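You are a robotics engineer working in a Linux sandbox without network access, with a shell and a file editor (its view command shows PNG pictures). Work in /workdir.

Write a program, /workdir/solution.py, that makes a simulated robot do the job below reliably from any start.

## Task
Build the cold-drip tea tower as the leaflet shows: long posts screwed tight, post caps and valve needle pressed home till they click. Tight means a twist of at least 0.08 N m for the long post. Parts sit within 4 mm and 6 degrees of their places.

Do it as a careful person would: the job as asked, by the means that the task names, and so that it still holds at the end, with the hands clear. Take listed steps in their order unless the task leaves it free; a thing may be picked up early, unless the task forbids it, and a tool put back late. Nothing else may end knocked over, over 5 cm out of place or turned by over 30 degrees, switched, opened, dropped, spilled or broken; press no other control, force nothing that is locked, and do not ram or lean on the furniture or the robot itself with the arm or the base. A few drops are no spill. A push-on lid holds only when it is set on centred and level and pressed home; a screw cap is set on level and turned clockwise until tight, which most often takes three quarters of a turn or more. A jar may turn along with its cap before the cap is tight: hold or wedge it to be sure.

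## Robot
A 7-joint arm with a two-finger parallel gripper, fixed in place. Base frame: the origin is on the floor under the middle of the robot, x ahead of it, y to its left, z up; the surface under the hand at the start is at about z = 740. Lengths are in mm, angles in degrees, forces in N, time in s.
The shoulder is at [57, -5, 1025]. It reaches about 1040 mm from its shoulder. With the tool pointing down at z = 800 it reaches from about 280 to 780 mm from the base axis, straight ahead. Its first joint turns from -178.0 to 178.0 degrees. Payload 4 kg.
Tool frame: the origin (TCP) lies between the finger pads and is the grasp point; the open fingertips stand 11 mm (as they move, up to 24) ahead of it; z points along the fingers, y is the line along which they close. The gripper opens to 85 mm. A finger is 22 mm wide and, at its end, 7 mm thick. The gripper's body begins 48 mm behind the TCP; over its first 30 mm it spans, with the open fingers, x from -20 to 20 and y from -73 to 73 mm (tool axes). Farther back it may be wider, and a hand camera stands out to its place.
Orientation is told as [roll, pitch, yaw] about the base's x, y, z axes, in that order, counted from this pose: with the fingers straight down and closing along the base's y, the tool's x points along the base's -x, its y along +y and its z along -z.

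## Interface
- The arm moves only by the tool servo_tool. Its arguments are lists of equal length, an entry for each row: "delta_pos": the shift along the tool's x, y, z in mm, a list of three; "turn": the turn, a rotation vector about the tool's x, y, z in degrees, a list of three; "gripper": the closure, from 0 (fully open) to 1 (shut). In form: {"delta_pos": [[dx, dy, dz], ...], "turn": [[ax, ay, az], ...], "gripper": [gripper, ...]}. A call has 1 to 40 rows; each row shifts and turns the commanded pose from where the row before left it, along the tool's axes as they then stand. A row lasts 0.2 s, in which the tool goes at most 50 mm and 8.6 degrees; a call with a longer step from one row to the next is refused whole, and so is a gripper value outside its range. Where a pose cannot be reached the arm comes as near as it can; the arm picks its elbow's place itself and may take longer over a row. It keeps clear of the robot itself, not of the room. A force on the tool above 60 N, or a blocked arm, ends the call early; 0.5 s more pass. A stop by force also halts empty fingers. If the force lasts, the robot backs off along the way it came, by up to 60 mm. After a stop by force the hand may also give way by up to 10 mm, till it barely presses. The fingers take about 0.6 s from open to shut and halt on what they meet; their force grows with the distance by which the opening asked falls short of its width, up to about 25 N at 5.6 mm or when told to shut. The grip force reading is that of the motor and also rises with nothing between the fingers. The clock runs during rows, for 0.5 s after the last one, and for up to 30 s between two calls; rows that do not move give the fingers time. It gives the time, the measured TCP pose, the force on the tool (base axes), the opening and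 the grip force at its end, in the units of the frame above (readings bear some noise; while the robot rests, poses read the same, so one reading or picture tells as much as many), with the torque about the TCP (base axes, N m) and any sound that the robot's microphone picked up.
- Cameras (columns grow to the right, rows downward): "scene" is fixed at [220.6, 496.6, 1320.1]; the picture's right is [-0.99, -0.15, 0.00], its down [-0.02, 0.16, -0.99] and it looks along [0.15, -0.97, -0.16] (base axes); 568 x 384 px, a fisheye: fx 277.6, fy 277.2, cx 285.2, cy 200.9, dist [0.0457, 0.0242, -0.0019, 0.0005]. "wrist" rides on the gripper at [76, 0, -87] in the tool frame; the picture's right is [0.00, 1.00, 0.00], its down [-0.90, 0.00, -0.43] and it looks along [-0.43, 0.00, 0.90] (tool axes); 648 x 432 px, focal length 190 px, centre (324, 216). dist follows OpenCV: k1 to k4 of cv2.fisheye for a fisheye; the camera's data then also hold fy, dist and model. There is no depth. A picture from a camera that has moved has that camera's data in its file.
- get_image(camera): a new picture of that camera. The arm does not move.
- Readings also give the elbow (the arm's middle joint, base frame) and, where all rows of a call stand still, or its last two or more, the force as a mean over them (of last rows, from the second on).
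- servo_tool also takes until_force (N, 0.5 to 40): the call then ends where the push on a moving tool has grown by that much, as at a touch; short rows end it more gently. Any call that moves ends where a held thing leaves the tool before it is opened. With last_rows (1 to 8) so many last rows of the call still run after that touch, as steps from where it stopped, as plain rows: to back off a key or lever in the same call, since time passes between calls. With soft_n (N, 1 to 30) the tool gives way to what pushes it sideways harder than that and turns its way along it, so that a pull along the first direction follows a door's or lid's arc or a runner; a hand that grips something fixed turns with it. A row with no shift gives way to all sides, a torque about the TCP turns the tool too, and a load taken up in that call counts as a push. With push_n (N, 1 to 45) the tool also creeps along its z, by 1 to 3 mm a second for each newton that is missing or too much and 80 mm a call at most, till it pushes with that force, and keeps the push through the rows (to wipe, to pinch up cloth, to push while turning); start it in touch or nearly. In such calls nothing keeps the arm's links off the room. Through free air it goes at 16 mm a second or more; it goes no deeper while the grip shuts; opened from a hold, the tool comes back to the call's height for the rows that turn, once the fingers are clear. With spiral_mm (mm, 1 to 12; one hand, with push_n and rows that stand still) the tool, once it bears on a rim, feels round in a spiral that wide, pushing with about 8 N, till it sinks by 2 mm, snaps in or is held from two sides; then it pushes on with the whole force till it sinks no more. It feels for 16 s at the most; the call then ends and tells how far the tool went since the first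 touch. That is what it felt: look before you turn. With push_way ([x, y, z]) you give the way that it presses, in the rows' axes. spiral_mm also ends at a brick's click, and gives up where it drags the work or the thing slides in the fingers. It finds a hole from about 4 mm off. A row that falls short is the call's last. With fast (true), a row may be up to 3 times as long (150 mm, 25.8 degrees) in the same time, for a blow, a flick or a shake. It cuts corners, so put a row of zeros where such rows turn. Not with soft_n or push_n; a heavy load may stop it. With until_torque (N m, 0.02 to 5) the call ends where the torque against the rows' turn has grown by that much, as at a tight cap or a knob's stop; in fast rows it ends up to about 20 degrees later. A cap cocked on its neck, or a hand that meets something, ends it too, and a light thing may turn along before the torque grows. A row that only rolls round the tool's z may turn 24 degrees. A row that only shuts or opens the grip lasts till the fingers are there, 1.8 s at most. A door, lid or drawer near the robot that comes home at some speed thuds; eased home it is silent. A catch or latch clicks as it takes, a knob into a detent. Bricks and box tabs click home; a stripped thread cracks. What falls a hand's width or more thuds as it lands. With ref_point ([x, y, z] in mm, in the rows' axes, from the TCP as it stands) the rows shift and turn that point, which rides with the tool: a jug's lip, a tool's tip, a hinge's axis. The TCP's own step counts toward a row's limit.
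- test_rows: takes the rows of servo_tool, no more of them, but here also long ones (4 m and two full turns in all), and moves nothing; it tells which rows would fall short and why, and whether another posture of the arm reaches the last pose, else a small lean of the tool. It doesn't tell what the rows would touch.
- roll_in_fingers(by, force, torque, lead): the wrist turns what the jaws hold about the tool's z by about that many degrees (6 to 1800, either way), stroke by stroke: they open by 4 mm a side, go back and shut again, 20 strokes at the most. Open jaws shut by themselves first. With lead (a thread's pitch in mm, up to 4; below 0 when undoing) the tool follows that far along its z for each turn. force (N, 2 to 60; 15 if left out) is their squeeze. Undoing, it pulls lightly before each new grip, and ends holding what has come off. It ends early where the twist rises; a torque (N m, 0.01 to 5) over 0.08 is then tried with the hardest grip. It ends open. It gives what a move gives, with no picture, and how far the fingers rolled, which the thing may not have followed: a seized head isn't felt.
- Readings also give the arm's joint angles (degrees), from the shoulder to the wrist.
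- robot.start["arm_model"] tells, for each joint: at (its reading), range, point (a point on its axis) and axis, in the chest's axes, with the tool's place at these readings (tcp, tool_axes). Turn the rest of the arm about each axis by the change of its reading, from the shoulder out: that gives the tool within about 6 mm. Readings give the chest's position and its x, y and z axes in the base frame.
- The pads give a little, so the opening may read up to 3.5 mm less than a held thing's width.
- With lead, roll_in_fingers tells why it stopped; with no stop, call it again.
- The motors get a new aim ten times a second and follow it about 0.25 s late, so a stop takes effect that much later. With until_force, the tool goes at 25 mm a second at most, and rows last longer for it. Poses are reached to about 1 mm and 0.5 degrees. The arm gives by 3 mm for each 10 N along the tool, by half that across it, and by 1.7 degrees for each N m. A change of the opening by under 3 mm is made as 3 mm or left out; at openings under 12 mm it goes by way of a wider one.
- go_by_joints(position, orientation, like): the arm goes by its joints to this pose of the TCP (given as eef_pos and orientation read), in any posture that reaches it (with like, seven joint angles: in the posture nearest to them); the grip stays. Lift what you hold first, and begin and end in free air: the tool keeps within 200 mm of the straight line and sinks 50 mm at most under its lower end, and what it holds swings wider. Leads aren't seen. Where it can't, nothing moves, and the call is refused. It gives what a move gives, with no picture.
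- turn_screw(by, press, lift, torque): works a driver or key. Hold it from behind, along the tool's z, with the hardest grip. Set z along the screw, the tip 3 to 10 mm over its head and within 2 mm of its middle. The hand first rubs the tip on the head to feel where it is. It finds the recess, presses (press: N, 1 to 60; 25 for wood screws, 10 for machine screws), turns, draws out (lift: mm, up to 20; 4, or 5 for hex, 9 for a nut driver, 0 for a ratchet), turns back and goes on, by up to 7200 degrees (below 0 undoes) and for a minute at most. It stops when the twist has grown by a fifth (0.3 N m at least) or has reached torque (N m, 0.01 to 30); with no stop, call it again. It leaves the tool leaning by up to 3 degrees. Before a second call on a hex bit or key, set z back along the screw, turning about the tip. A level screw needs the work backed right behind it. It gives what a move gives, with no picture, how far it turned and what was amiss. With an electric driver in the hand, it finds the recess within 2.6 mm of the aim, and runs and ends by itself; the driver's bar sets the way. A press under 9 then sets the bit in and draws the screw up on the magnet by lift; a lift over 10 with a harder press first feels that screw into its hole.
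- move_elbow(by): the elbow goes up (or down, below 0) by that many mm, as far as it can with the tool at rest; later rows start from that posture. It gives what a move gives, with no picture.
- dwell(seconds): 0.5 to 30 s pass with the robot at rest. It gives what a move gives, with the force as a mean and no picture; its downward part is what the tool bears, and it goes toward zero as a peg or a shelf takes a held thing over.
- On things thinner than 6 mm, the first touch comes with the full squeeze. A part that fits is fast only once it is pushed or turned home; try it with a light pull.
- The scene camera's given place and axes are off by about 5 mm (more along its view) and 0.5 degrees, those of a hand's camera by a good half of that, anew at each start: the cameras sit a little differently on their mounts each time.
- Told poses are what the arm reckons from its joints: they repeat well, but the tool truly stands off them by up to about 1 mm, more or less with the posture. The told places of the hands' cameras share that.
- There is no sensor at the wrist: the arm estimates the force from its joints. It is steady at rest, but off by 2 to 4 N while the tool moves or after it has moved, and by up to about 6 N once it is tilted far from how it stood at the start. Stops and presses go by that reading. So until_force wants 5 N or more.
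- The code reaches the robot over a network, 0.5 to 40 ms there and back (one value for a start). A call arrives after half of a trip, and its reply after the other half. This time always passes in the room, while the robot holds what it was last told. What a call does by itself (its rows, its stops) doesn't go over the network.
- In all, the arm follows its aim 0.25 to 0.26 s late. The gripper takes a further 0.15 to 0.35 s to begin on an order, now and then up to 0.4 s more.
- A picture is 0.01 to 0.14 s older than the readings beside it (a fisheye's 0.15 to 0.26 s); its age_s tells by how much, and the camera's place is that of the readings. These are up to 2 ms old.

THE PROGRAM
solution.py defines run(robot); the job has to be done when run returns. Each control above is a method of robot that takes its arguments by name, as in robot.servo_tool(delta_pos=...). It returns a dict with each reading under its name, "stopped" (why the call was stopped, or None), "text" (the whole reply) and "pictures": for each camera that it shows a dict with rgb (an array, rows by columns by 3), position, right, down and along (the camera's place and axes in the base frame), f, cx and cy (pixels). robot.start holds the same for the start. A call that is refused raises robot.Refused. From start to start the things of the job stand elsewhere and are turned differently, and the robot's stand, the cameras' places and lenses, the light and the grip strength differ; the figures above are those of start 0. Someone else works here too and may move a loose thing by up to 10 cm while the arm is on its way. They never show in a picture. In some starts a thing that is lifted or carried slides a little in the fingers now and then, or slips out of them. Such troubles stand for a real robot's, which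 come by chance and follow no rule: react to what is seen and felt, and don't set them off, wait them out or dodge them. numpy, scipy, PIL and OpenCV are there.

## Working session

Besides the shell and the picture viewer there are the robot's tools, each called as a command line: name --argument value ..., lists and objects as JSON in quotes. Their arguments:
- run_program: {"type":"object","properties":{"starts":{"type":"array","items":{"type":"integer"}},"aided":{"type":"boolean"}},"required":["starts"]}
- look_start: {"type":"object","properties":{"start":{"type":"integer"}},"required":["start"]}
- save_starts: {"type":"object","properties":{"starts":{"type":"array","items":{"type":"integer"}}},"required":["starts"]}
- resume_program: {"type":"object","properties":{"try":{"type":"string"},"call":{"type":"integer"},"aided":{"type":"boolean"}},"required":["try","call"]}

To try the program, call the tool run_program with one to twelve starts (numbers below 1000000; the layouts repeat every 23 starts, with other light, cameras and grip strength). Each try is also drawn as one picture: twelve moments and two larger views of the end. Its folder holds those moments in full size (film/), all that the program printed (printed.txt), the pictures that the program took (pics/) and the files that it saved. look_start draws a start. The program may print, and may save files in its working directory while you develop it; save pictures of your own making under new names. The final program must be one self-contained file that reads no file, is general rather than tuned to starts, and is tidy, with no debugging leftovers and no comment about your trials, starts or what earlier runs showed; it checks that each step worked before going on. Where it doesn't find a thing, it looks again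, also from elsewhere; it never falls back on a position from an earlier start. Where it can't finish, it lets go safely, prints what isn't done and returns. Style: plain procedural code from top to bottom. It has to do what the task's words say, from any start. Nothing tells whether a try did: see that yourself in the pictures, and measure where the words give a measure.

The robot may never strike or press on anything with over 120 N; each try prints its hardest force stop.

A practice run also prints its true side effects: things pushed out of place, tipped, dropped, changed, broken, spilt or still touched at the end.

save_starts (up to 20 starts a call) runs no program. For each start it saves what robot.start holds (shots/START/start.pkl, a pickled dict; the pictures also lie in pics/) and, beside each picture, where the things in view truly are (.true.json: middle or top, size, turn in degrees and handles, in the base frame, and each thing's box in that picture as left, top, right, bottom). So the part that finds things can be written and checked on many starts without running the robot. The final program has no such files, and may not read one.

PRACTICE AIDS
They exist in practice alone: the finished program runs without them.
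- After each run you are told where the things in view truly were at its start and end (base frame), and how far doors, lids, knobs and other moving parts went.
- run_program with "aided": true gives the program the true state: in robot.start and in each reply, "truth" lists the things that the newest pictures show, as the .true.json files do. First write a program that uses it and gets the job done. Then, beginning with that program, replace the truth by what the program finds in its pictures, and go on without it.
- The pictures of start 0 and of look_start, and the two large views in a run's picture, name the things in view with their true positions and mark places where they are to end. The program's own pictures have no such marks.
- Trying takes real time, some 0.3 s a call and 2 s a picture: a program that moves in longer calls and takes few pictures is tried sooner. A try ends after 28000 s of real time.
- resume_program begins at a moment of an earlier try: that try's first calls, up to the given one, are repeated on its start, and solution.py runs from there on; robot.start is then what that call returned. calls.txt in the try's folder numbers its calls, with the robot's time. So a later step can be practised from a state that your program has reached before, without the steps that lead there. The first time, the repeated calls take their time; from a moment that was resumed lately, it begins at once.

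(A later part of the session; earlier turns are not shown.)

run_program --starts '[223,224,225,226,227,228,229,230,231,232]'

```text
start 223: the program ran to its end; ended at 1122 s after 564 calls; force stops 0; side effects: none; picture: runs/072_start223/film.png
truly, at the start (base frame, mm): tower base middle [540.0, -22.0, 757.0], turned -88.0 degrees; short post middle [596.0, 377.0, 791.0], turned 74.0 degrees; short post middle [645.0, 364.0, 791.0], turned 74.0 degrees; short post middle [693.0, 351.0, 791.0], turned 74.0 degrees; shelf ring middle [443.0, 196.0, 747.0], turned 109.0 degrees; shelf ring middle [645.0, 200.0, 747.0], turned 160.0 degrees; glass carafe middle [750.0, -151.0, 779.0], turned 167.0 degrees; carafe funnel middle [635.0, -221.0, 748.0], turned 41.0 degrees; short leaf glass middle [724.0, -231.0, 767.0], turned 2.0 degrees; tall water glass middle [536.0, -540.0, 787.0], turned 80.0 degrees; stemmed leaf filter middle [433.0, -207.0, 777.0], turned 116.0 degrees; drip spreader middle [376.0, 26.0, 748.0], turned -119.0 degrees; ice grid middle [435.0, -407.0, 773.0], turned -89.0 degrees; wooden lid middle [526.0, -298.0, 748.0], turned 27.0 degrees; long post middle [609.0, 424.0, 827.0], turned 74.0 degrees; post cap middle [359.0, -458.0, 750.0], turned 145.0 degrees
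truly, at the end (base frame, mm): tower base middle [540.0, -22.0, 757.0], turned -88.0 degrees; short post middle [505.0, 34.0, 959.0], turned 71.0 degrees; shelf ring middle [540.0, -22.0, 906.0], turned 152.0 degrees; shelf ring middle [540.0, -22.0, 987.0], turned 152.0 degrees; glass carafe middle [540.0, -22.0, 803.0], turned 69.0 degrees; carafe funnel middle [540.0, -22.0, 843.0], turned 63.0 degrees; short leaf glass middle [540.0, -23.0, 894.0], turned -73.0 degrees; tall water glass middle [539.0, -22.0, 1003.0], turned 107.0 degrees; drip spreader middle [540.0, -22.0, 932.0], turned -162.0 degrees; ice grid middle [540.0, -21.0, 1031.0], turned -37.0 degrees; wooden lid middle [540.0, -21.0, 1052.0], turned 59.0 degrees; long post middle [505.0, 34.0, 845.0], turned 70.0 degrees; post cap middle [505.0, 34.0, 1005.0], turned -125.0 degrees; long post middle [508.0, -80.0, 845.0], turned 42.0 degrees; post cap middle [509.0, -80.0, 1005.0], turned -28.0 degrees; long post middle [606.0, -20.0, 845.0], turned 42.0 degrees

start 224: the program ran to its end; ended at 1105 s after 558 calls; force stops 0; side effects: none; picture: runs/072_start224/film.png
truly, at the start (base frame, mm): tower base middle [514.0, 130.0, 757.0], turned -90.0 degrees; short post middle [473.0, 523.0, 791.0], turned 111.0 degrees; short post middle [520.0, 541.0, 791.0], turned 111.0 degrees; short post middle [566.0, 558.0, 791.0], turned 111.0 degrees; shelf ring middle [387.0, 357.0, 747.0], turned -3.0 degrees; shelf ring middle [594.0, 358.0, 747.0], turned 159.0 degrees; glass carafe middle [351.0, 84.0, 779.0], turned -135.0 degrees; carafe funnel middle [520.0, -21.0, 748.0], turned 179.0 degrees; short leaf glass middle [568.0, -403.0, 776.0], turned -30.0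 degrees; tall water glass middle [339.0, -236.0, 787.0], turned 177.0 degrees; stemmed leaf filter middle [783.0, -90.0, 777.0], turned -148.0 degrees; drip spreader middle [695.0, 47.0, 748.0], turned -123.0 degrees; ice grid middle [444.0, -226.0, 773.0], turned -40.0 degrees; wooden lid middle [315.0, 190.0, 748.0], turned 107.0 degrees; long post middle [456.0, 568.0, 827.0], turned 111.0 degrees; post cap middle [520.0, -212.0, 750.0], turned 12.0 degrees
truly, at the end (base frame, mm): tower base middle [514.0, 130.0, 757.0], turned -90.0 degrees; short post middle [481.0, 187.0, 959.0], turned 116.0 degrees; shelf ring middle [514.0, 130.0, 987.0], turned 30.0 degrees; shelf ring middle [514.0, 130.0, 906.0], turned 150.0 degrees; glass carafe middle [514.0, 130.0, 803.0], turned -90.0 degrees; tall water glass middle [514.0, 130.0, 1003.0], turned -128.0 degrees; ice grid middle [514.0, 130.0, 1031.0], turned 5.0 degrees; wooden lid middle [514.0, 131.0, 1052.0], turned 88.0 degrees; long post middle [481.0, 187.0, 845.0], turned 86.0 degrees; post cap middle [481.0, 73.0, 1005.0], turned 30.0 degrees; post cap middle [580.0, 130.0, 1005.0], turned 60.0 degrees; long post middle [580.0, 130.0, 845.0], turned 79.0 degrees; post cap middle [481.0, 187.0, 1005.0], turned -112.0 degrees; copper valve needle middle [514.0, 130.0, 1019.0], turned 69.0 degrees

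start 225: the program ran to its end; ended at 1144 s after 564 calls; force stops 0; side effects: none; picture: runs/072_start225/film.png
truly, at the start (base frame, mm): tower base middle [519.0, -72.0, 757.0], turned -90.0 degrees; short post middle [578.0, 316.0, 791.0], turned 80.0 degrees; short post middle [628.0, 308.0, 791.0], turned 80.0 degrees; short post middle [677.0, 299.0, 791.0], turned 80.0 degrees; shelf ring middle [473.0, 162.0, 747.0], turned 105.0 degrees; shelf ring middle [684.0, 139.0, 747.0], turned 87.0 degrees; glass carafe middle [700.0, -153.0, 779.0], turned 22.0 degrees; carafe funnel middle [721.0, -259.0, 748.0], turned -180.0 degrees; short leaf glass middle [745.0, -352.0, 767.0], turned -83.0 degrees; tall water glass middle [381.0, -556.0, 787.0], turned 16.0 degrees; stemmed leaf filter middle [397.0, -379.0, 777.0], turned -85.0 degrees; drip spreader middle [557.0, -380.0, 748.0], turned 11.0 degrees; ice grid middle [515.0, -521.0, 773.0], turned -59.0 degrees; wooden lid middle [531.0, -244.0, 748.0], turned -124.0 degrees; long post middle [587.0, 363.0, 827.0], turned 80.0 degrees; post cap middle [403.0, -282.0, 750.0], turned -105.0 degrees
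truly, at the end (base frame, mm): tower base middle [519.0, -72.0, 757.0], turned -90.0 degrees; short post middle [486.0, -130.0, 959.0], turned 51.0 degrees; shelf ring middle [519.0, -73.0, 987.0], turned 150.0 degrees; shelf ring middle [519.0, -73.0, 906.0], turned 150.0 degrees; glass carafe middle [518.0, -72.0, 803.0], turned -22.0 degrees; short leaf glass middle [518.0, -73.0, 894.0], turned -169.0 degrees; tall water glass middle [519.0, -73.0, 1003.0], turned 66.0 degrees; ice grid middle [519.0, -73.0, 1031.0], turned -19.0 degrees; wooden lid middle [519.0, -72.0, 1052.0], turned -109.0 degrees; long post middle [585.0, -72.0, 845.0], turned 38.0 degrees; post cap middle [486.0, -16.0, 1005.0], turned -65.0 degrees; post cap middle [585.0, -72.0, 1005.0], turned -82.0 degrees; long post middle [486.0, -130.0, 845.0], turned 37.0 degrees; post cap middle [486.0, -130.0, 1005.0], turned -13.0 degrees; copper valve needle middle [519.0, -73.0, 1019.0], turned 35.0 degrees

start 226: the program ran to its end; ended at 1146 s after 580 calls; force stops 0; side effects: none; picture: runs/072_start226/film.png
truly, at the start (base frame, mm): tower base middle [537.0, 119.0, 757.0], turned -178.0 degrees; short post middle [337.0, 510.0, 791.0], turned 106.0 degrees; short post middle [385.0, 524.0, 791.0], turned 106.0 degrees; short post middle [433.0, 538.0, 791.0], turned 106.0 degrees; shelf ring middle [312.0, 284.0, 747.0], turned 10.0 degrees; shelf ring middle [517.0, 347.0, 747.0], turned 70.0 degrees; glass carafe middle [548.0, -37.0, 779.0], turned 81.0 degrees; carafe funnel middle [322.0, 122.0, 748.0], turned -148.0 degrees; short leaf glass middle [706.0, -143.0, 776.0], turned 31.0 degrees; tall water glass middle [323.0, -290.0, 787.0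], turned 96.0 degrees; stemmed leaf filter middle [385.0, 34.0, 777.0], turned -28.0 degrees; drip spreader middle [313.0, -158.0, 748.0], turned -90.0 degrees; ice grid middle [441.0, -329.0, 773.0], turned -15.0 degrees; wooden lid middle [429.0, -78.0, 748.0], turned 105.0 degrees; long post middle [324.0, 556.0, 827.0], turned 106.0 degrees; post cap middle [470.0, -166.0, 750.0], turned 9.0 degrees
truly, at the end (base frame, mm): tower base middle [537.0, 119.0, 757.0], turned -179.0 degrees; short post middle [479.0, 151.0, 959.0], turned 88.0 degrees; short post middle [593.0, 153.0, 959.0], turned 83.0 degrees; shelf ring middle [537.0, 119.0, 906.0], turned -59.0 degrees; shelf ring middle [537.0, 119.0, 987.0], turned 61.0 degrees; glass carafe middle [536.0, 119.0, 803.0], turned 82.0 degrees; tall water glass middle [536.0, 119.0, 1003.0], turned 162.0 degrees; ice grid middle [536.0, 119.0, 1031.0], turned 41.0 degrees; wooden lid middle [536.0, 118.0, 1052.0], turned 126.0 degrees; long post middle [593.0, 153.0, 845.0], turned 88.0 degrees; post cap middle [593.0, 153.0, 1005.0], turned 32.0 degrees; post cap middle [479.0, 151.0, 1005.0], turned 26.0 degrees; long post middle [479.0, 150.0, 845.0], turned 113.0 degrees; post cap middle [539.0, 53.0, 1005.0], turned 82.0 degrees; copper valve needle middle [536.0, 119.0, 1019.0], turned 53.0 degrees
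Trouble: the ring slipped out of the fingers

start 227: the program ran to its end; ended at 1130 s after 569 calls; force stops 0; side effects: none; picture: runs/072_start227/film.png
truly, at the start (base frame, mm): tower base middle [464.0, 130.0, 757.0], turned -90.0 degrees; short post middle [353.0, 483.0, 791.0], turned 94.0 degrees; short post middle [403.0, 486.0, 791.0], turned 94.0 degrees; short post middle [453.0, 490.0, 791.0], turned 94.0 degrees; shelf ring middle [349.0, 342.0, 747.0], turned 110.0 degrees; shelf ring middle [541.0, 342.0, 747.0], turned 160.0 degrees; glass carafe middle [642.0, 50.0, 779.0], turned 39.0 degrees; carafe funnel middle [425.0, -125.0, 748.0], turned 68.0 degrees; short leaf glass middle [746.0, -66.0, 776.0], turned -113.0 degrees; tall water glass middle [688.0, -242.0, 787.0], turned 48.0 degrees; stemmed leaf filter middle [323.0, -339.0, 777.0], turned -129.0 degrees; drip spreader middle [310.0, 81.0, 748.0], turned 153.0 degrees; ice grid middle [456.0, -37.0, 773.0], turned -20.0 degrees; wooden lid middle [327.0, -78.0, 748.0], turned 28.0 degrees; long post middle [350.0, 531.0, 827.0], turned 94.0 degrees; post cap middle [374.0, -282.0, 750.0], turned -79.0 degrees
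truly, at the end (base frame, mm): tower base middle [464.0, 130.0, 757.0], turned -90.0 degrees; short post middle [431.0, 188.0, 959.0], turned 89.0 degrees; shelf ring middle [465.0, 130.0, 987.0], turned 150.0 degrees; shelf ring middle [465.0, 130.0, 906.0], turned 150.0 degrees; glass carafe middle [465.0, 131.0, 803.0], turned 97.0 degrees; tall water glass middle [465.0, 130.0, 1003.0], turned 89.0 degrees; ice grid middle [466.0, 131.0, 1031.0], turned 30.0 degrees; wooden lid middle [465.0, 131.0, 1052.0], turned 64.0 degrees; long post middle [431.0, 188.0, 845.0], turned 94.0 degrees; post cap middle [431.0, 73.0, 1005.0], turned -32.0 degrees; post cap middle [431.0, 188.0, 1005.0], turned 47.0 degrees; long post middle [530.0, 130.0, 845.0], turned 54.0 degrees; post cap middle [531.0, 130.0, 1005.0], turned 158.0 degrees; copper valve needle middle [466.0, 130.0, 1019.0], turned 48.0 degrees
Trouble: the ring slipped out of the fingers

start 228: the program ran to its end; ended at 1093 s after 547 calls; force stops 0; side effects: none; picture: runs/072_start228/film.png
truly, at the start (base frame, mm): tower base middle [495.0, 30.0, 757.0], turned -90.0 degrees; short post middle [474.0, 416.0, 791.0], turned 79.0 degrees; short post middle [523.0, 406.0, 791.0], turned 79.0 degrees; short post middle [572.0, 397.0, 791.0], turned 79.0 degrees; shelf ring middle [349.0, 242.0, 747.0], turned 110.0 degrees; shelf ring middle [557.0, 253.0, 747.0], turned 163.0 degrees; glass carafe middle [759.0, -206.0, 779.0], turned 127.0 degrees; carafe funnel middle [382.0, -184.0, 748.0], turned 78.0 degrees; short leaf glass middle [317.0, -39.0, 776.0], turned 69.0 degrees; tall water glass middle [440.0, -474.0, 787.0], turned -20.0 degrees; stemmed leaf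 filter middle [474.0, -120.0, 777.0], turned 40.0 degrees; drip spreader middle [411.0, -381.0, 748.0], turned 112.0 degrees; ice grid middle [323.0, -319.0, 773.0], turned -64.0 degrees; wooden lid middle [598.0, -164.0, 748.0], turned 74.0 degrees; long post middle [483.0, 463.0, 827.0], turned 79.0 degrees; post cap middle [394.0, -256.0, 750.0], turned -75.0 degrees
truly, at the end (base frame, mm): tower base middle [495.0, 30.0, 757.0], turned -90.0 degrees; short post middle [462.0, -28.0, 959.0], turned 59.0 degrees; short post middle [462.0, 87.0, 959.0], turned 80.0 degrees; shelf ring middle [495.0, 30.0, 987.0], turned 30.0 degrees; shelf ring middle [495.0, 29.0, 906.0], turned 150.0 degrees; glass carafe middle [495.0, 29.0, 803.0], turned -93.0 degrees; carafe funnel middle [495.0, 29.0, 843.0], turned 168.0 degrees; short leaf glass middle [496.0, 29.0, 894.0], turned -160.0 degrees; tall water glass middle [495.0, 29.0, 1003.0], turned 35.0 degrees; drip spreader middle [495.0, 28.0, 932.0], turned 146.0 degrees; ice grid middle [496.0, 29.0, 1031.0], turned -8.0 degrees; wooden lid middle [496.0, 29.0, 1052.0], turned 139.0 degrees; long post middle [462.0, -28.0, 845.0], turned 28.0 degrees; post cap middle [462.0, -28.0, 1005.0], turned -59.0 degrees; long post middle [462.0, 87.0, 845.0], turned 80.0 degrees; post cap middle [462.0, 87.0, 1005.0], turned -32.0 degrees

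start 229: the program ran to its end; ended at 1145 s after 573 calls; force stops 0; side effects: none; picture: runs/072_start229/film.png
truly, at the start (base frame, mm): tower base middle [581.0, -79.0, 757.0], turned 89.0 degrees; short post middle [431.0, 312.0, 791.0], turned 80.0 degrees; short post middle [480.0, 304.0, 791.0], turned 80.0 degrees; short post middle [529.0, 296.0, 791.0], turned 80.0 degrees; shelf ring middle [421.0, 145.0, 747.0], turned 118.0 degrees; shelf ring middle [632.0, 161.0, 747.0], turned -7.0 degrees; glass carafe middle [656.0, -249.0, 779.0], turned 86.0 degrees; carafe funnel middle [343.0, -43.0, 748.0], turned -160.0 degrees; short leaf glass middle [695.0, -395.0, 776.0], turned 9.0 degrees; tall water glass middle [450.0, -351.0, 787.0], turned 9.0 degrees; stemmed leaf filter middle [361.0, -174.0, 777.0], turned 6.0 degrees; drip spreader middle [331.0, -508.0, 748.0], turned -128.0 degrees; ice grid middle [454.0, -265.0, 773.0], turned 29.0 degrees; wooden lid middle [365.0, -260.0, 748.0], turned 15.0 degrees; long post middle [439.0, 360.0, 827.0], turned 80.0 degrees; post cap middle [377.0, -372.0, 750.0], turned 151.0 degrees
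truly, at the end (base frame, mm): tower base middle [581.0, -79.0, 757.0], turned 89.0 degrees; short post middle [613.0, -137.0, 959.0], turned 49.0 degrees; short post middle [515.0, -78.0, 959.0], turned 62.0 degrees; shelf ring middle [582.0, -80.0, 987.0], turned 89.0 degrees; shelf ring middle [581.0, -79.0, 906.0], turned -31.0 degrees; glass carafe middle [581.0, -79.0, 803.0], turned 109.0 degrees; carafe funnel middle [580.0, -78.0, 843.0], turned 154.0 degrees; short leaf glass middle [581.0, -79.0, 894.0], turned 139.0 degrees; tall water glass middle [582.0, -80.0, 1003.0], turned 43.0 degrees; drip spreader middle [581.0, -80.0, 932.0], turned -86.0 degrees; ice grid middle [582.0, -80.0, 1031.0], turned 53.0 degrees; wooden lid middle [582.0, -80.0, 1052.0], turned 48.0 degrees; long post middle [515.0, -78.0, 845.0], turned 60.0 degrees; post cap middle [613.0, -137.0, 1005.0], turned 150.0 degrees; long post middle [613.0, -137.0, 845.0], turned 25.0 degrees; post cap middle [615.0, -23.0, 1005.0], turned -165.0 degrees
Trouble: the leaf glass is not where it was

start 230: the program ran to its end; ended at 1077 s after 523 calls; force stops 0; side effects: none; picture: runs/072_start230/film.png
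truly, at the start (base frame, mm): tower base middle [523.0, -44.0, 757.0], turned -90.0 degrees; short post middle [465.0, 362.0, 791.0], turned 74.0 degrees; short post middle [513.0, 348.0, 791.0], turned 74.0 degrees; short post middle [561.0, 334.0, 791.0], turned 74.0 degrees; shelf ring middle [401.0, 168.0, 747.0], turned 111.0 degrees; shelf ring middle [627.0, 207.0, 747.0], turned 174.0 degrees; glass carafe middle [765.0, -150.0, 779.0], turned -96.0 degrees; carafe funnel middle [670.0, 52.0, 748.0], turned 20.0 degrees; short leaf glass middle [588.0, -519.0, 776.0], turned -136.0 degrees; tall water glass middle [801.0, -289.0, 787.0], turned 45.0 degrees; stemmed leaf filter middle [442.0, -524.0, 777.0], turned 58.0 degrees; drip spreader middle [464.0, -360.0, 748.0], turned 108.0 degrees; ice grid middle [532.0, -191.0, 773.0], turned 80.0 degrees; wooden lid middle [430.0, -258.0, 748.0], turned -175.0 degrees; long post middle [478.0, 408.0, 827.0], turned 74.0 degrees; post cap middle [672.0, -132.0, 750.0], turned 172.0 degrees
truly, at the end (base frame, mm): tower base middle [523.0, -44.0, 757.0], turned -90.0 degrees; short post middle [490.0, 13.0, 959.0], turned 69.0 degrees; short post middle [490.0, -101.0, 959.0], turned 53.0 degrees; shelf ring middle [524.0, -45.0, 906.0], turned 30.0 degrees; shelf ring middle [523.0, -45.0, 987.0], turned 150.0 degrees; glass carafe middle [524.0, -45.0, 803.0], turned 24.0 degrees; carafe funnel middle [523.0, -45.0, 843.0], turned 15.0 degrees; short leaf glass middle [524.0, -45.0, 894.0], turned -96.0 degrees; tall water glass middle [523.0, -45.0, 1003.0], turned 60.0 degrees; drip spreader middle [523.0, -45.0, 932.0], turned 142.0 degrees; ice grid middle [523.0, -45.0, 1031.0], turned 120.0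 degrees; wooden lid middle [523.0, -44.0, 1052.0], turned -144.0 degrees; long post middle [589.0, -44.0, 845.0], turned 27.0 degrees; post cap middle [490.0, 13.0, 1005.0], turned -178.0 degrees; long post middle [490.0, 13.0, 845.0], turned 71.0 degrees; post cap middle [490.0, -101.0, 1005.0], turned -81.0 degrees

start 231: the program ran to its end; ended at 1176 s after 588 calls; force stops 0; side effects: none; picture: runs/072_start231/film.png
truly, at the start (base frame, mm): tower base middle [564.0, 30.0, 757.0], turned -90.0 degrees; short post middle [464.0, 425.0, 791.0], turned 80.0 degrees; short post middle [513.0, 416.0, 791.0], turned 80.0 degrees; short post middle [563.0, 408.0, 791.0], turned 80.0 degrees; shelf ring middle [457.0, 251.0, 747.0], turned 107.0 degrees; shelf ring middle [682.0, 272.0, 747.0], turned -96.0 degrees; glass carafe middle [754.0, -54.0, 779.0], turned 149.0 degrees; carafe funnel middle [394.0, 88.0, 748.0], turned -172.0 degrees; short leaf glass middle [777.0, -175.0, 776.0], turned -109.0 degrees; tall water glass middle [654.0, -478.0, 770.0], turned 2.0 degrees; stemmed leaf filter middle [492.0, -170.0, 777.0], turned -22.0 degrees; drip spreader middle [453.0, -285.0, 748.0], turned -107.0 degrees; ice grid middle [743.0, -377.0, 773.0], turned -102.0 degrees; wooden lid middle [393.0, -158.0, 748.0], turned 91.0 degrees; long post middle [472.0, 472.0, 827.0], turned 80.0 degrees; post cap middle [605.0, -176.0, 750.0], turned -90.0 degrees
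truly, at the end (base frame, mm): tower base middle [564.0, 31.0, 757.0], turned -90.0 degrees; short post middle [531.0, 88.0, 959.0], turned 75.0 degrees; shelf ring middle [565.0, 31.0, 906.0], turned 150.0 degrees; shelf ring middle [565.0, 30.0, 987.0], turned -90.0 degrees; glass carafe middle [565.0, 30.0, 803.0], turned -145.0 degrees; tall water glass middle [565.0, 31.0, 1003.0], turned 15.0 degrees; ice grid middle [565.0, 31.0, 1031.0], turned -67.0 degrees; wooden lid middle [565.0, 32.0, 1052.0], turned 122.0 degrees; long post middle [630.0, 31.0, 845.0], turned 42.0 degrees; post cap middle [532.0, -27.0, 1005.0], turned -49.0 degrees; post cap middle [631.0, 31.0, 1005.0], turned 144.0 degrees; long post middle [531.0, 87.0, 845.0], turned 104.0 degrees; post cap middle [531.0, 88.0, 1005.0], turned -149.0 degrees; copper valve needle middle [565.0, 32.0, 1019.0], turned 43.0 degrees

start 232: the program ran to its end; ended at 1108 s after 527 calls; force stops 0; side effects: none; picture: runs/072_start232/film.png
truly, at the start (base frame, mm): tower base middle [400.0, -91.0, 757.0], turned -180.0 degrees; short post middle [510.0, 320.0, 791.0], turned 80.0 degrees; short post middle [559.0, 312.0, 791.0], turned 80.0 degrees; short post middle [608.0, 303.0, 791.0], turned 80.0 degrees; shelf ring middle [344.0, 154.0, 747.0], turned 110.0 degrees; shelf ring middle [562.0, 177.0, 747.0], turned 179.0 degrees; glass carafe middle [577.0, -74.0, 779.0], turned -45.0 degrees; carafe funnel middle [567.0, -246.0, 748.0], turned -158.0 degrees; short leaf glass middle [700.0, -158.0, 776.0], turned -130.0 degrees; tall water glass middle [759.0, -318.0, 787.0], turned 64.0 degrees; drip spreader middle [337.0, -432.0, 748.0], turned -140.0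 degrees; ice grid middle [507.0, -586.0, 773.0], turned 117.0 degrees; wooden lid middle [330.0, -272.0, 748.0], turned 44.0 degrees; long post middle [518.0, 368.0, 827.0], turned 80.0 degrees; post cap middle [348.0, -354.0, 750.0], turned -6.0 degrees; long post middle [567.0, 359.0, 827.0], turned 80.0 degrees
truly, at the end (base frame, mm): tower base middle [401.0, -91.0, 757.0], turned -180.0 degrees; short post middle [401.0, -158.0, 959.0], turned 40.0 degrees; short post middle [344.0, -58.0, 959.0], turned 60.0 degrees; shelf ring middle [401.0, -92.0, 906.0], turned -60.0 degrees; shelf ring middle [401.0, -91.0, 987.0], turned -180.0 degrees; glass carafe middle [400.0, -91.0, 803.0], turned -65.0 degrees; short leaf glass middle [401.0, -93.0, 894.0], turned -130.0 degrees; tall water glass middle [400.0, -92.0, 1003.0], turned 149.0 degrees; ice grid middle [400.0, -92.0, 1031.0], turned 82.0 degrees; wooden lid middle [400.0, -92.0, 1052.0], turned 74.0 degrees; long post middle [401.0, -157.0, 845.0], turned 16.0 degrees; post cap middle [344.0, -58.0, 1005.0], turned -56.0 degrees; post cap middle [401.0, -158.0, 1005.0], turned -85.0 degrees; long post middle [343.0, -58.0, 845.0], turned 40.0 degrees; post cap middle [458.0, -58.0, 1005.0], turned 29.0 degrees; copper valve needle middle [400.0, -92.0, 1019.0], turned 26.0 degrees
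```

```bash
cd /workdir && python dev/visits.py v/x72.png $(ls runs | grep ^072) && for d in runs/072_*; do echo "== $d: $(cat $d/printed.txt | tr '\n' '|')"; done; ls runs/072_start223; head -5 runs/072_start223/calls.txt; cat dev/ends.py | head -40
```

```text
(1584, 1320)
== runs/072_start223: 
== runs/072_start224: 
== runs/072_start225: 
== runs/072_start226: Trouble: the ring slipped out of the fingers|
== runs/072_start227: Trouble: the ring slipped out of the fingers|
== runs/072_start228: 
== runs/072_start229: Trouble: the leaf glass is not where it was|
== runs/072_start230: 
== runs/072_start231: 
== runs/072_start232: 
calls.txt
film
film.png
pics
printed.txt
solution.py
1 0.9 s servo_tool
2 1.8 s move_elbow
3 10.1 s go_by_joints
4 11.9 s servo_tool
5 11.9 s get_image
# final true offsets from the base's axis
import sys,glob,pickle,numpy as np
np.set_printoptions(precision=1,suppress=True,linewidth=200)
cols=['glass carafe','carafe funnel','shelf ring','short leaf glass','stemmed leaf filter','drip spreader','shelf ring2','tall water glass','copper valve needle','ice grid','wooden lid']
print(' '*12,[c.split()[-1][:6] for c in cols])
for pre in sys.argv[1:]:
  for f in sorted(glob.glob(f'/workdir/runs/{pre}*/truth.pkl')):
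    T=pickle.load(open(f,'rb'));last={}
    for c,t in T:
        b=[x for x in t if x['name']=='tower base']
        if b: base=np.array(b[0]['centre'][:2])
        for x in t:
            d=np.array(x['centre'][:2])-base
            if np.linalg.norm(d)<8: last[x['name']+('2' if x['name']=='shelf ring' and x['centre'][2]>950 else '')]=(d,x['tilt'])
    if 'drip spreader' in last: print(f.split('/')[-2],' '.join('%5.1f/%-2d'%(np.linalg.norm(last[c][0]),last[c][1]) if c in last else '    -   ' for c in cols))
```

View /workdir/v/x72.png

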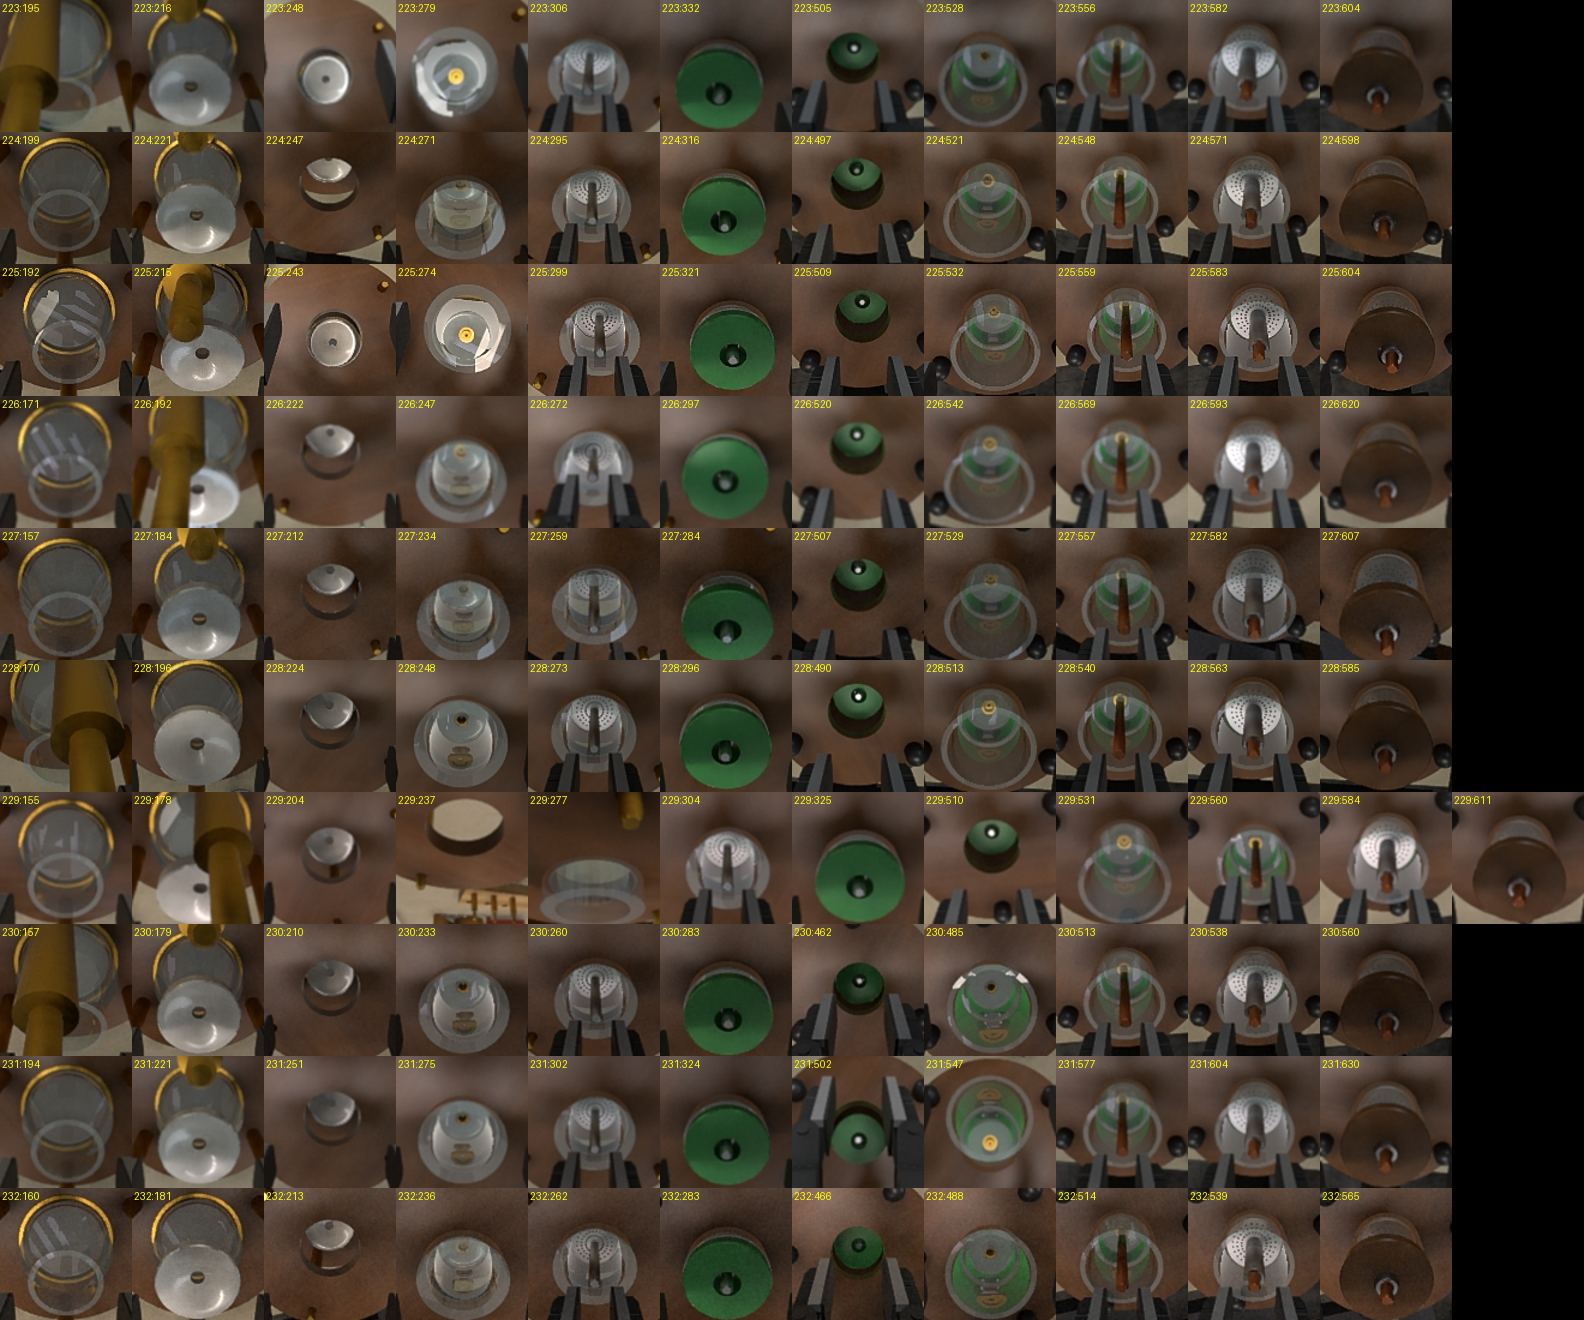

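run_program --starts '[233,234,235,236,237,238,239]'

```text
start 233: the program ran to its end; ended at 1580 s after 700 calls; force stops 0; side effects: none; picture: runs/073_start233/film.png
truly, at the start (base frame, mm): tower base middle [581.0, -85.0, 757.0], turned -92.0 degrees; short post middle [456.0, 308.0, 791.0], turned 103.0 degrees; short post middle [505.0, 320.0, 791.0], turned 103.0 degrees; short post middle [553.0, 331.0, 791.0], turned 103.0 degrees; shelf ring middle [443.0, 135.0, 747.0], turned 111.0 degrees; shelf ring middle [638.0, 157.0, 747.0], turned 164.0 degrees; glass carafe middle [485.0, -257.0, 779.0], turned 8.0 degrees; carafe funnel middle [383.0, -39.0, 748.0], turned 131.0 degrees; short leaf glass middle [688.0, -249.0, 776.0], turned -61.0 degrees; tall water glass middle [693.0, -571.0, 787.0], turned -22.0 degrees; stemmed leaf filter middle [526.0, -499.0, 777.0], turned 129.0 degrees; drip spreader middle [376.0, -301.0, 748.0], turned -25.0 degrees; ice grid middle [806.0, -227.0, 773.0], turned -99.0 degrees; wooden lid middle [474.0, -416.0, 748.0], turned 77.0 degrees; long post middle [445.0, 355.0, 827.0], turned 103.0 degrees; post cap middle [391.0, -169.0, 750.0], turned 43.0 degrees
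truly, at the end (base frame, mm): tower base middle [581.0, -85.0, 757.0], turned -92.0 degrees; short post middle [647.0, -88.0, 959.0], turned 61.0 degrees; short post middle [550.0, -26.0, 959.0], turned 66.0 degrees; shelf ring middle [581.0, -85.0, 987.0], turned 148.0 degrees; shelf ring middle [582.0, -85.0, 906.0], turned 148.0 degrees; glass carafe middle [579.0, -84.0, 803.0], turned -24.0 degrees; carafe funnel middle [580.0, -85.0, 843.0], turned 73.0 degrees; short leaf glass middle [582.0, -85.0, 894.0], turned -48.0 degrees; tall water glass middle [580.0, -86.0, 1003.0], turned -87.0 degrees; stemmed leaf filter middle [582.0, -85.0, 910.0], turned 166.0 degrees; drip spreader middle [582.0, -86.0, 932.0], turned 12.0 degrees; ice grid middle [800.0, -52.0, 756.0], turned 62.0 degrees; wooden lid middle [474.0, -416.0, 748.0], turned 77.0 degrees; long post middle [647.0, -87.0, 845.0], turned 48.0 degrees; post cap middle [546.0, -141.0, 1005.0], turned 95.0 degrees; long post middle [550.0, -26.0, 845.0], turned 69.0 degrees
Trouble: the water glass slipped out of the fingers
Trouble: the ice grid slipped out of the fingers
Trouble: the ice grid is not where it was
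Trouble: the ice grid is out of reach
Trouble: the ice grid is out of reach
Trouble: the ice grid is out of reach
Trouble: the ice grid is out of reach
Trouble: the ice grid is out of reach
Trouble: the ice grid is out of reach
Stopped: the ice grid is out of reach
Not done: ice grid, lid

start 234: the program ran to its end; ended at 1140 s after 563 calls; force stops 0; side effects: none; picture: runs/073_start234/film.png
truly, at the start (base frame, mm): tower base middle [488.0, 11.0, 757.0], turned 103.0 degrees; short post middle [497.0, 390.0, 791.0], turned 97.0 degrees; short post middle [547.0, 396.0, 791.0], turned 97.0 degrees; short post middle [597.0, 402.0, 791.0], turned 97.0 degrees; shelf ring middle [399.0, 242.0, 747.0], turned 110.0 degrees; shelf ring middle [601.0, 242.0, 747.0], turned 161.0 degrees; glass carafe middle [554.0, -180.0, 779.0], turned 95.0 degrees; carafe funnel middle [790.0, -275.0, 748.0], turned -2.0 degrees; short leaf glass middle [529.0, -297.0, 767.0], turned -114.0 degrees; tall water glass middle [558.0, -448.0, 787.0], turned -8.0 degrees; drip spreader middle [447.0, -296.0, 748.0], turned -107.0 degrees; ice grid middle [464.0, -157.0, 773.0], turned -96.0 degrees; wooden lid middle [367.0, -174.0, 748.0], turned 125.0 degrees; long post middle [492.0, 438.0, 827.0], turned 97.0 degrees; post cap middle [317.0, 70.0, 750.0], turned -14.0 degrees; long post middle [542.0, 444.0, 827.0], turned 97.0 degrees
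truly, at the end (base frame, mm): tower base middle [488.0, 11.0, 757.0], turned 103.0 degrees; short post middle [508.0, 75.0, 959.0], turned 75.0 degrees; short post middle [424.0, -3.0, 959.0], turned 59.0 degrees; shelf ring middle [489.0, 12.0, 987.0], turned 103.0 degrees; shelf ring middle [489.0, 12.0, 906.0], turned 103.0 degrees; glass carafe middle [488.0, 12.0, 803.0], turned 127.0 degrees; carafe funnel middle [488.0, 12.0, 843.0], turned 131.0 degrees; short leaf glass middle [489.0, 13.0, 894.0], turned -46.0 degrees; tall water glass middle [489.0, 11.0, 1003.0], turned 34.0 degrees; drip spreader middle [489.0, 13.0, 932.0], turned -70.0 degrees; ice grid middle [489.0, 12.0, 1031.0], turned -77.0 degrees; wooden lid middle [489.0, 12.0, 1052.0], turned 158.0 degrees; long post middle [424.0, -4.0, 845.0], turned 79.0 degrees; post cap middle [508.0, 75.0, 1005.0], turned -68.0 degrees; long post middle [533.0, -37.0, 845.0], turned 50.0 degrees; post cap middle [533.0, -37.0, 1005.0], turned 72.0 degrees

start 235: the program ran to its end; ended at 1124 s after 558 calls; force stops 0; side effects: none; picture: runs/073_start235/film.png
truly, at the start (base frame, mm): tower base middle [600.0, -22.0, 757.0], turned -88.0 degrees; short post middle [502.0, 361.0, 791.0], turned 85.0 degrees; short post middle [551.0, 356.0, 791.0], turned 85.0 degrees; short post middle [601.0, 351.0, 791.0], turned 85.0 degrees; shelf ring middle [503.0, 206.0, 747.0], turned 103.0 degrees; shelf ring middle [719.0, 208.0, 747.0], turned 161.0 degrees; glass carafe middle [841.0, -138.0, 779.0], turned 29.0 degrees; carafe funnel middle [604.0, -295.0, 748.0], turned -77.0 degrees; short leaf glass middle [563.0, -182.0, 776.0], turned -86.0 degrees; tall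 water glass middle [919.0, -256.0, 787.0], turned 125.0 degrees; stemmed leaf filter middle [435.0, -35.0, 777.0], turned 86.0 degrees; drip spreader middle [524.0, -295.0, 748.0], turned 83.0 degrees; ice grid middle [482.0, -422.0, 773.0], turned -69.0 degrees; wooden lid middle [423.0, -124.0, 748.0], turned -179.0 degrees; long post middle [506.0, 408.0, 827.0], turned 85.0 degrees; post cap middle [419.0, -192.0, 750.0], turned -122.0 degrees
truly, at the end (base frame, mm): tower base middle [601.0, -22.0, 757.0], turned -88.0 degrees; short post middle [570.0, -81.0, 959.0], turned 57.0 degrees; shelf ring middle [601.0, -23.0, 906.0], turned 151.0 degrees; shelf ring middle [601.0, -23.0, 987.0], turned -88.0 degrees; glass carafe middle [602.0, -23.0, 803.0], turned -114.0 degrees; tall water glass middle [601.0, -23.0, 1003.0], turned 157.0 degrees; ice grid middle [602.0, -23.0, 1031.0], turned -22.0 degrees; wooden lid middle [602.0, -23.0, 1052.0], turned -163.0 degrees; long post middle [667.0, -20.0, 845.0], turned 41.0 degrees; post cap middle [570.0, -81.0, 1005.0], turned -54.0 degrees; long post middle [569.0, -81.0, 845.0], turned 62.0 degrees; post cap middle [667.0, -20.0, 1005.0], turned -96.0 degrees; post cap middle [566.0, 34.0, 1005.0], turned 16.0 degrees; copper valve needle middle [602.0, -23.0, 1019.0], turned 38.0 degrees
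Trouble: the ice grid is not where it was

start 236: the program ran to its end; ended at 1064 s after 523 calls; force stops 0; side effects: none; picture: runs/073_start236/film.png
truly, at the start (base frame, mm): tower base middle [464.0, -70.0, 757.0], turned -90.0 degrees; short post middle [505.0, 315.0, 791.0], turned 94.0 degrees; short post middle [555.0, 319.0, 791.0], turned 94.0 degrees; short post middle [605.0, 322.0, 791.0], turned 94.0 degrees; shelf ring middle [350.0, 147.0, 747.0], turned 106.0 degrees; shelf ring middle [526.0, 189.0, 747.0], turned 177.0 degrees; glass carafe middle [612.0, -251.0, 779.0], turned 0.0 degrees; carafe funnel middle [303.0, -108.0, 748.0], turned -12.0 degrees; short leaf glass middle [736.0, -321.0, 776.0], turned 70.0 degrees; tall water glass middle [409.0, -590.0, 787.0], turned -141.0 degrees; stemmed leaf filter middle [331.0, -198.0, 777.0], turned -5.0 degrees; drip spreader middle [532.0, -570.0, 748.0], turned 46.0 degrees; ice grid middle [295.0, -327.0, 773.0], turned 141.0 degrees; wooden lid middle [322.0, -428.0, 748.0], turned -112.0 degrees; long post middle [502.0, 363.0, 827.0], turned 94.0 degrees; post cap middle [592.0, -141.0, 750.0], turned -4.0 degrees
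truly, at the end (base frame, mm): tower base middle [464.0, -70.0, 757.0], turned -90.0 degrees; short post middle [431.0, -13.0, 959.0], turned 70.0 degrees; shelf ring middle [465.0, -71.0, 987.0], turned 31.0 degrees; shelf ring middle [465.0, -70.0, 906.0], turned 150.0 degrees; glass carafe middle [465.0, -70.0, 803.0], turned -34.0 degrees; tall water glass middle [464.0, -70.0, 1003.0], turned 175.0 degrees; ice grid middle [464.0, -70.0, 1031.0], turned -173.0 degrees; wooden lid middle [464.0, -70.0, 1052.0], turned -61.0 degrees; long post middle [530.0, -70.0, 845.0], turned 45.0 degrees; post cap middle [432.0, -127.0, 1005.0], turned -2.0 degrees; long post middle [431.0, -127.0, 845.0], turned 52.0 degrees; post cap middle [431.0, -13.0, 1005.0], turned 69.0 degrees; long post middle [431.0, -13.0, 845.0], turned 70.0 degrees; post cap middle [530.0, -70.0, 1005.0], turned 60.0 degrees; copper valve needle middle [464.0, -70.0, 1019.0], turned 42.0 degrees

start 237: the program ran to its end; ended at 1123 s after 552 calls; force stops 0; side effects: none; picture: runs/073_start237/film.png
truly, at the start (base frame, mm): tower base middle [451.0, -78.0, 757.0], turned -91.0 degrees; short post middle [525.0, 294.0, 791.0], turned 97.0 degrees; short post middle [574.0, 300.0, 791.0], turned 97.0 degrees; short post middle [624.0, 305.0, 791.0], turned 97.0 degrees; shelf ring middle [349.0, 142.0, 747.0], turned 110.0 degrees; shelf ring middle [541.0, 142.0, 747.0], turned 160.0 degrees; glass carafe middle [659.0, -156.0, 779.0], turned 95.0 degrees; carafe funnel middle [441.0, -521.0, 748.0], turned 5.0 degrees; short leaf glass middle [676.0, -270.0, 776.0], turned -131.0 degrees; tall water glass middle [287.0, -198.0, 787.0], turned 67.0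 degrees; stemmed leaf filter middle [385.0, -226.0, 777.0], turned -125.0 degrees; drip spreader middle [511.0, -248.0, 748.0], turned -57.0 degrees; ice grid middle [452.0, -438.0, 773.0], turned 167.0 degrees; wooden lid middle [303.0, -441.0, 748.0], turned 4.0 degrees; long post middle [519.0, 342.0, 827.0], turned 97.0 degrees; post cap middle [383.0, -297.0, 750.0], turned -41.0 degrees
truly, at the end (base frame, mm): tower base middle [451.0, -78.0, 757.0], turned -91.0 degrees; short post middle [419.0, -20.0, 959.0], turned 66.0 degrees; shelf ring middle [452.0, -78.0, 906.0], turned 29.0 degrees; shelf ring middle [451.0, -78.0, 987.0], turned 149.0 degrees; glass carafe middle [451.0, -78.0, 803.0], turned 49.0 degrees; tall water glass middle [451.0, -77.0, 1003.0], turned 96.0 degrees; ice grid middle [452.0, -78.0, 1031.0], turned -132.0 degrees; wooden lid middle [451.0, -77.0, 1052.0], turned 54.0 degrees; long post middle [419.0, -20.0, 845.0], turned 75.0 degrees; post cap middle [417.0, -135.0, 1005.0], turned -15.0 degrees; post cap middle [517.0, -79.0, 1005.0], turned -40.0 degrees; long post middle [517.0, -79.0, 845.0], turned 53.0 degrees; post cap middle [419.0, -20.0, 1005.0], turned -104.0 degrees; copper valve needle middle [452.0, -77.0, 1019.0], turned 50.0 degrees
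Trouble: the ice grid is not where it was

start 238: the program ran to its end; ended at 1118 s after 560 calls; force stops 0; side effects: none; picture: runs/073_start238/film.png
truly, at the start (base frame, mm): tower base middle [464.0, 80.0, 757.0], turned -90.0 degrees; short post middle [451.0, 440.0, 791.0], turned 99.0 degrees; short post middle [501.0, 448.0, 791.0], turned 99.0 degrees; short post middle [550.0, 456.0, 791.0], turned 99.0 degrees; shelf ring middle [349.0, 292.0, 747.0], turned 110.0 degrees; shelf ring middle [541.0, 292.0, 747.0], turned 160.0 degrees; glass carafe middle [619.0, 82.0, 779.0], turned -94.0 degrees; carafe funnel middle [496.0, -61.0, 748.0], turned 163.0 degrees; short leaf glass middle [437.0, -238.0, 767.0], turned -53.0 degrees; tall water glass middle [706.0, -164.0, 787.0], turned 154.0 degrees; stemmed leaf filter middle [341.0, -232.0, 777.0], turned 72.0 degrees; drip spreader middle [287.0, -145.0, 748.0], turned -129.0 degrees; ice grid middle [456.0, -396.0, 773.0], turned -63.0 degrees; wooden lid middle [645.0, -64.0, 748.0], turned 58.0 degrees; long post middle [444.0, 488.0, 827.0], turned 99.0 degrees; post cap middle [305.0, 136.0, 750.0], turned 31.0 degrees
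truly, at the end (base frame, mm): tower base middle [464.0, 80.0, 757.0], turned -90.0 degrees; short post middle [530.0, 80.0, 959.0], turned 63.0 degrees; short post middle [431.0, 138.0, 959.0], turned 88.0 degrees; shelf ring middle [464.0, 80.0, 987.0], turned 149.0 degrees; shelf ring middle [464.0, 80.0, 906.0], turned 150.0 degrees; glass carafe middle [464.0, 80.0, 803.0], turned -40.0 degrees; carafe funnel middle [464.0, 80.0, 843.0], turned -136.0 degrees; short leaf glass middle [463.0, 79.0, 894.0], turned -145.0 degrees; tall water glass middle [465.0, 80.0, 1003.0], turned 179.0 degrees; drip spreader middle [464.0, 81.0, 932.0], turned -85.0 degrees; ice grid middle [464.0, 80.0, 1031.0], turned -7.0 degrees; wooden lid middle [464.0, 81.0, 1052.0], turned 72.0 degrees; post cap middle [431.0, 138.0, 1005.0], turned -24.0 degrees; long post middle [530.0, 80.0, 845.0], turned 59.0 degrees; post cap middle [530.0, 80.0, 1005.0], turned -63.0 degrees; long post middle [431.0, 138.0, 845.0], turned 125.0 degrees

start 239: the program ran to its end; ended at 1183 s after 604 calls; force stops 0; side effects: none; picture: runs/073_start239/film.png
truly, at the start (base frame, mm): tower base middle [464.0, 80.0, 757.0], turned -90.0 degrees; short post middle [487.0, 459.0, 791.0], turned 108.0 degrees; short post middle [535.0, 474.0, 791.0], turned 108.0 degrees; short post middle [583.0, 490.0, 791.0], turned 108.0 degrees; shelf ring middle [349.0, 292.0, 747.0], turned 110.0 degrees; shelf ring middle [577.0, 308.0, 747.0], turned 168.0 degrees; glass carafe middle [647.0, 7.0, 779.0], turned 173.0 degrees; carafe funnel middle [628.0, 120.0, 748.0], turned -133.0 degrees; short leaf glass middle [524.0, -352.0, 766.0], turned -178.0 degrees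; tall water glass middle [748.0, -151.0, 787.0], turned 62.0 degrees; stemmed leaf filter middle [319.0, 80.0, 777.0], turned -161.0 degrees; drip spreader middle [433.0, -82.0, 748.0], turned 142.0 degrees; ice grid middle [654.0, -84.0, 773.0], turned -65.0 degrees; wooden lid middle [448.0, -453.0, 748.0], turned -145.0 degrees; long post middle [473.0, 505.0, 827.0], turned 108.0 degrees; post cap middle [262.0, -130.0, 750.0], turned -26.0 degrees
truly, at the end (base frame, mm): tower base middle [464.0, 80.0, 757.0], turned -90.0 degrees; short post middle [530.0, 80.0, 959.0], turned 73.0 degrees; short post middle [431.0, 138.0, 959.0], turned 107.0 degrees; shelf ring middle [464.0, 81.0, 987.0], turned 150.0 degrees; shelf ring middle [464.0, 80.0, 906.0], turned 150.0 degrees; glass carafe middle [463.0, 81.0, 803.0], turned -127.0 degrees; carafe funnel middle [463.0, 80.0, 843.0], turned 157.0 degrees; short leaf glass middle [465.0, 80.0, 894.0], turned -6.0 degrees; tall water glass middle [464.0, 80.0, 1003.0], turned 82.0 degrees; drip spreader middle [465.0, 80.0, 932.0], turned -158.0 degrees; ice grid middle [464.0, 80.0, 1031.0], turned -20.0 degrees; wooden lid middle [464.0, 80.0, 1052.0], turned 175.0 degrees; long post middle [431.0, 23.0, 845.0], turned 65.0 degrees; post cap middle [431.0, 23.0, 1005.0], turned 17.0 degrees; long post middle [431.0, 137.0, 845.0], turned 112.0 degrees; post cap middle [530.0, 80.0, 1005.0], turned 8.0 degrees
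```

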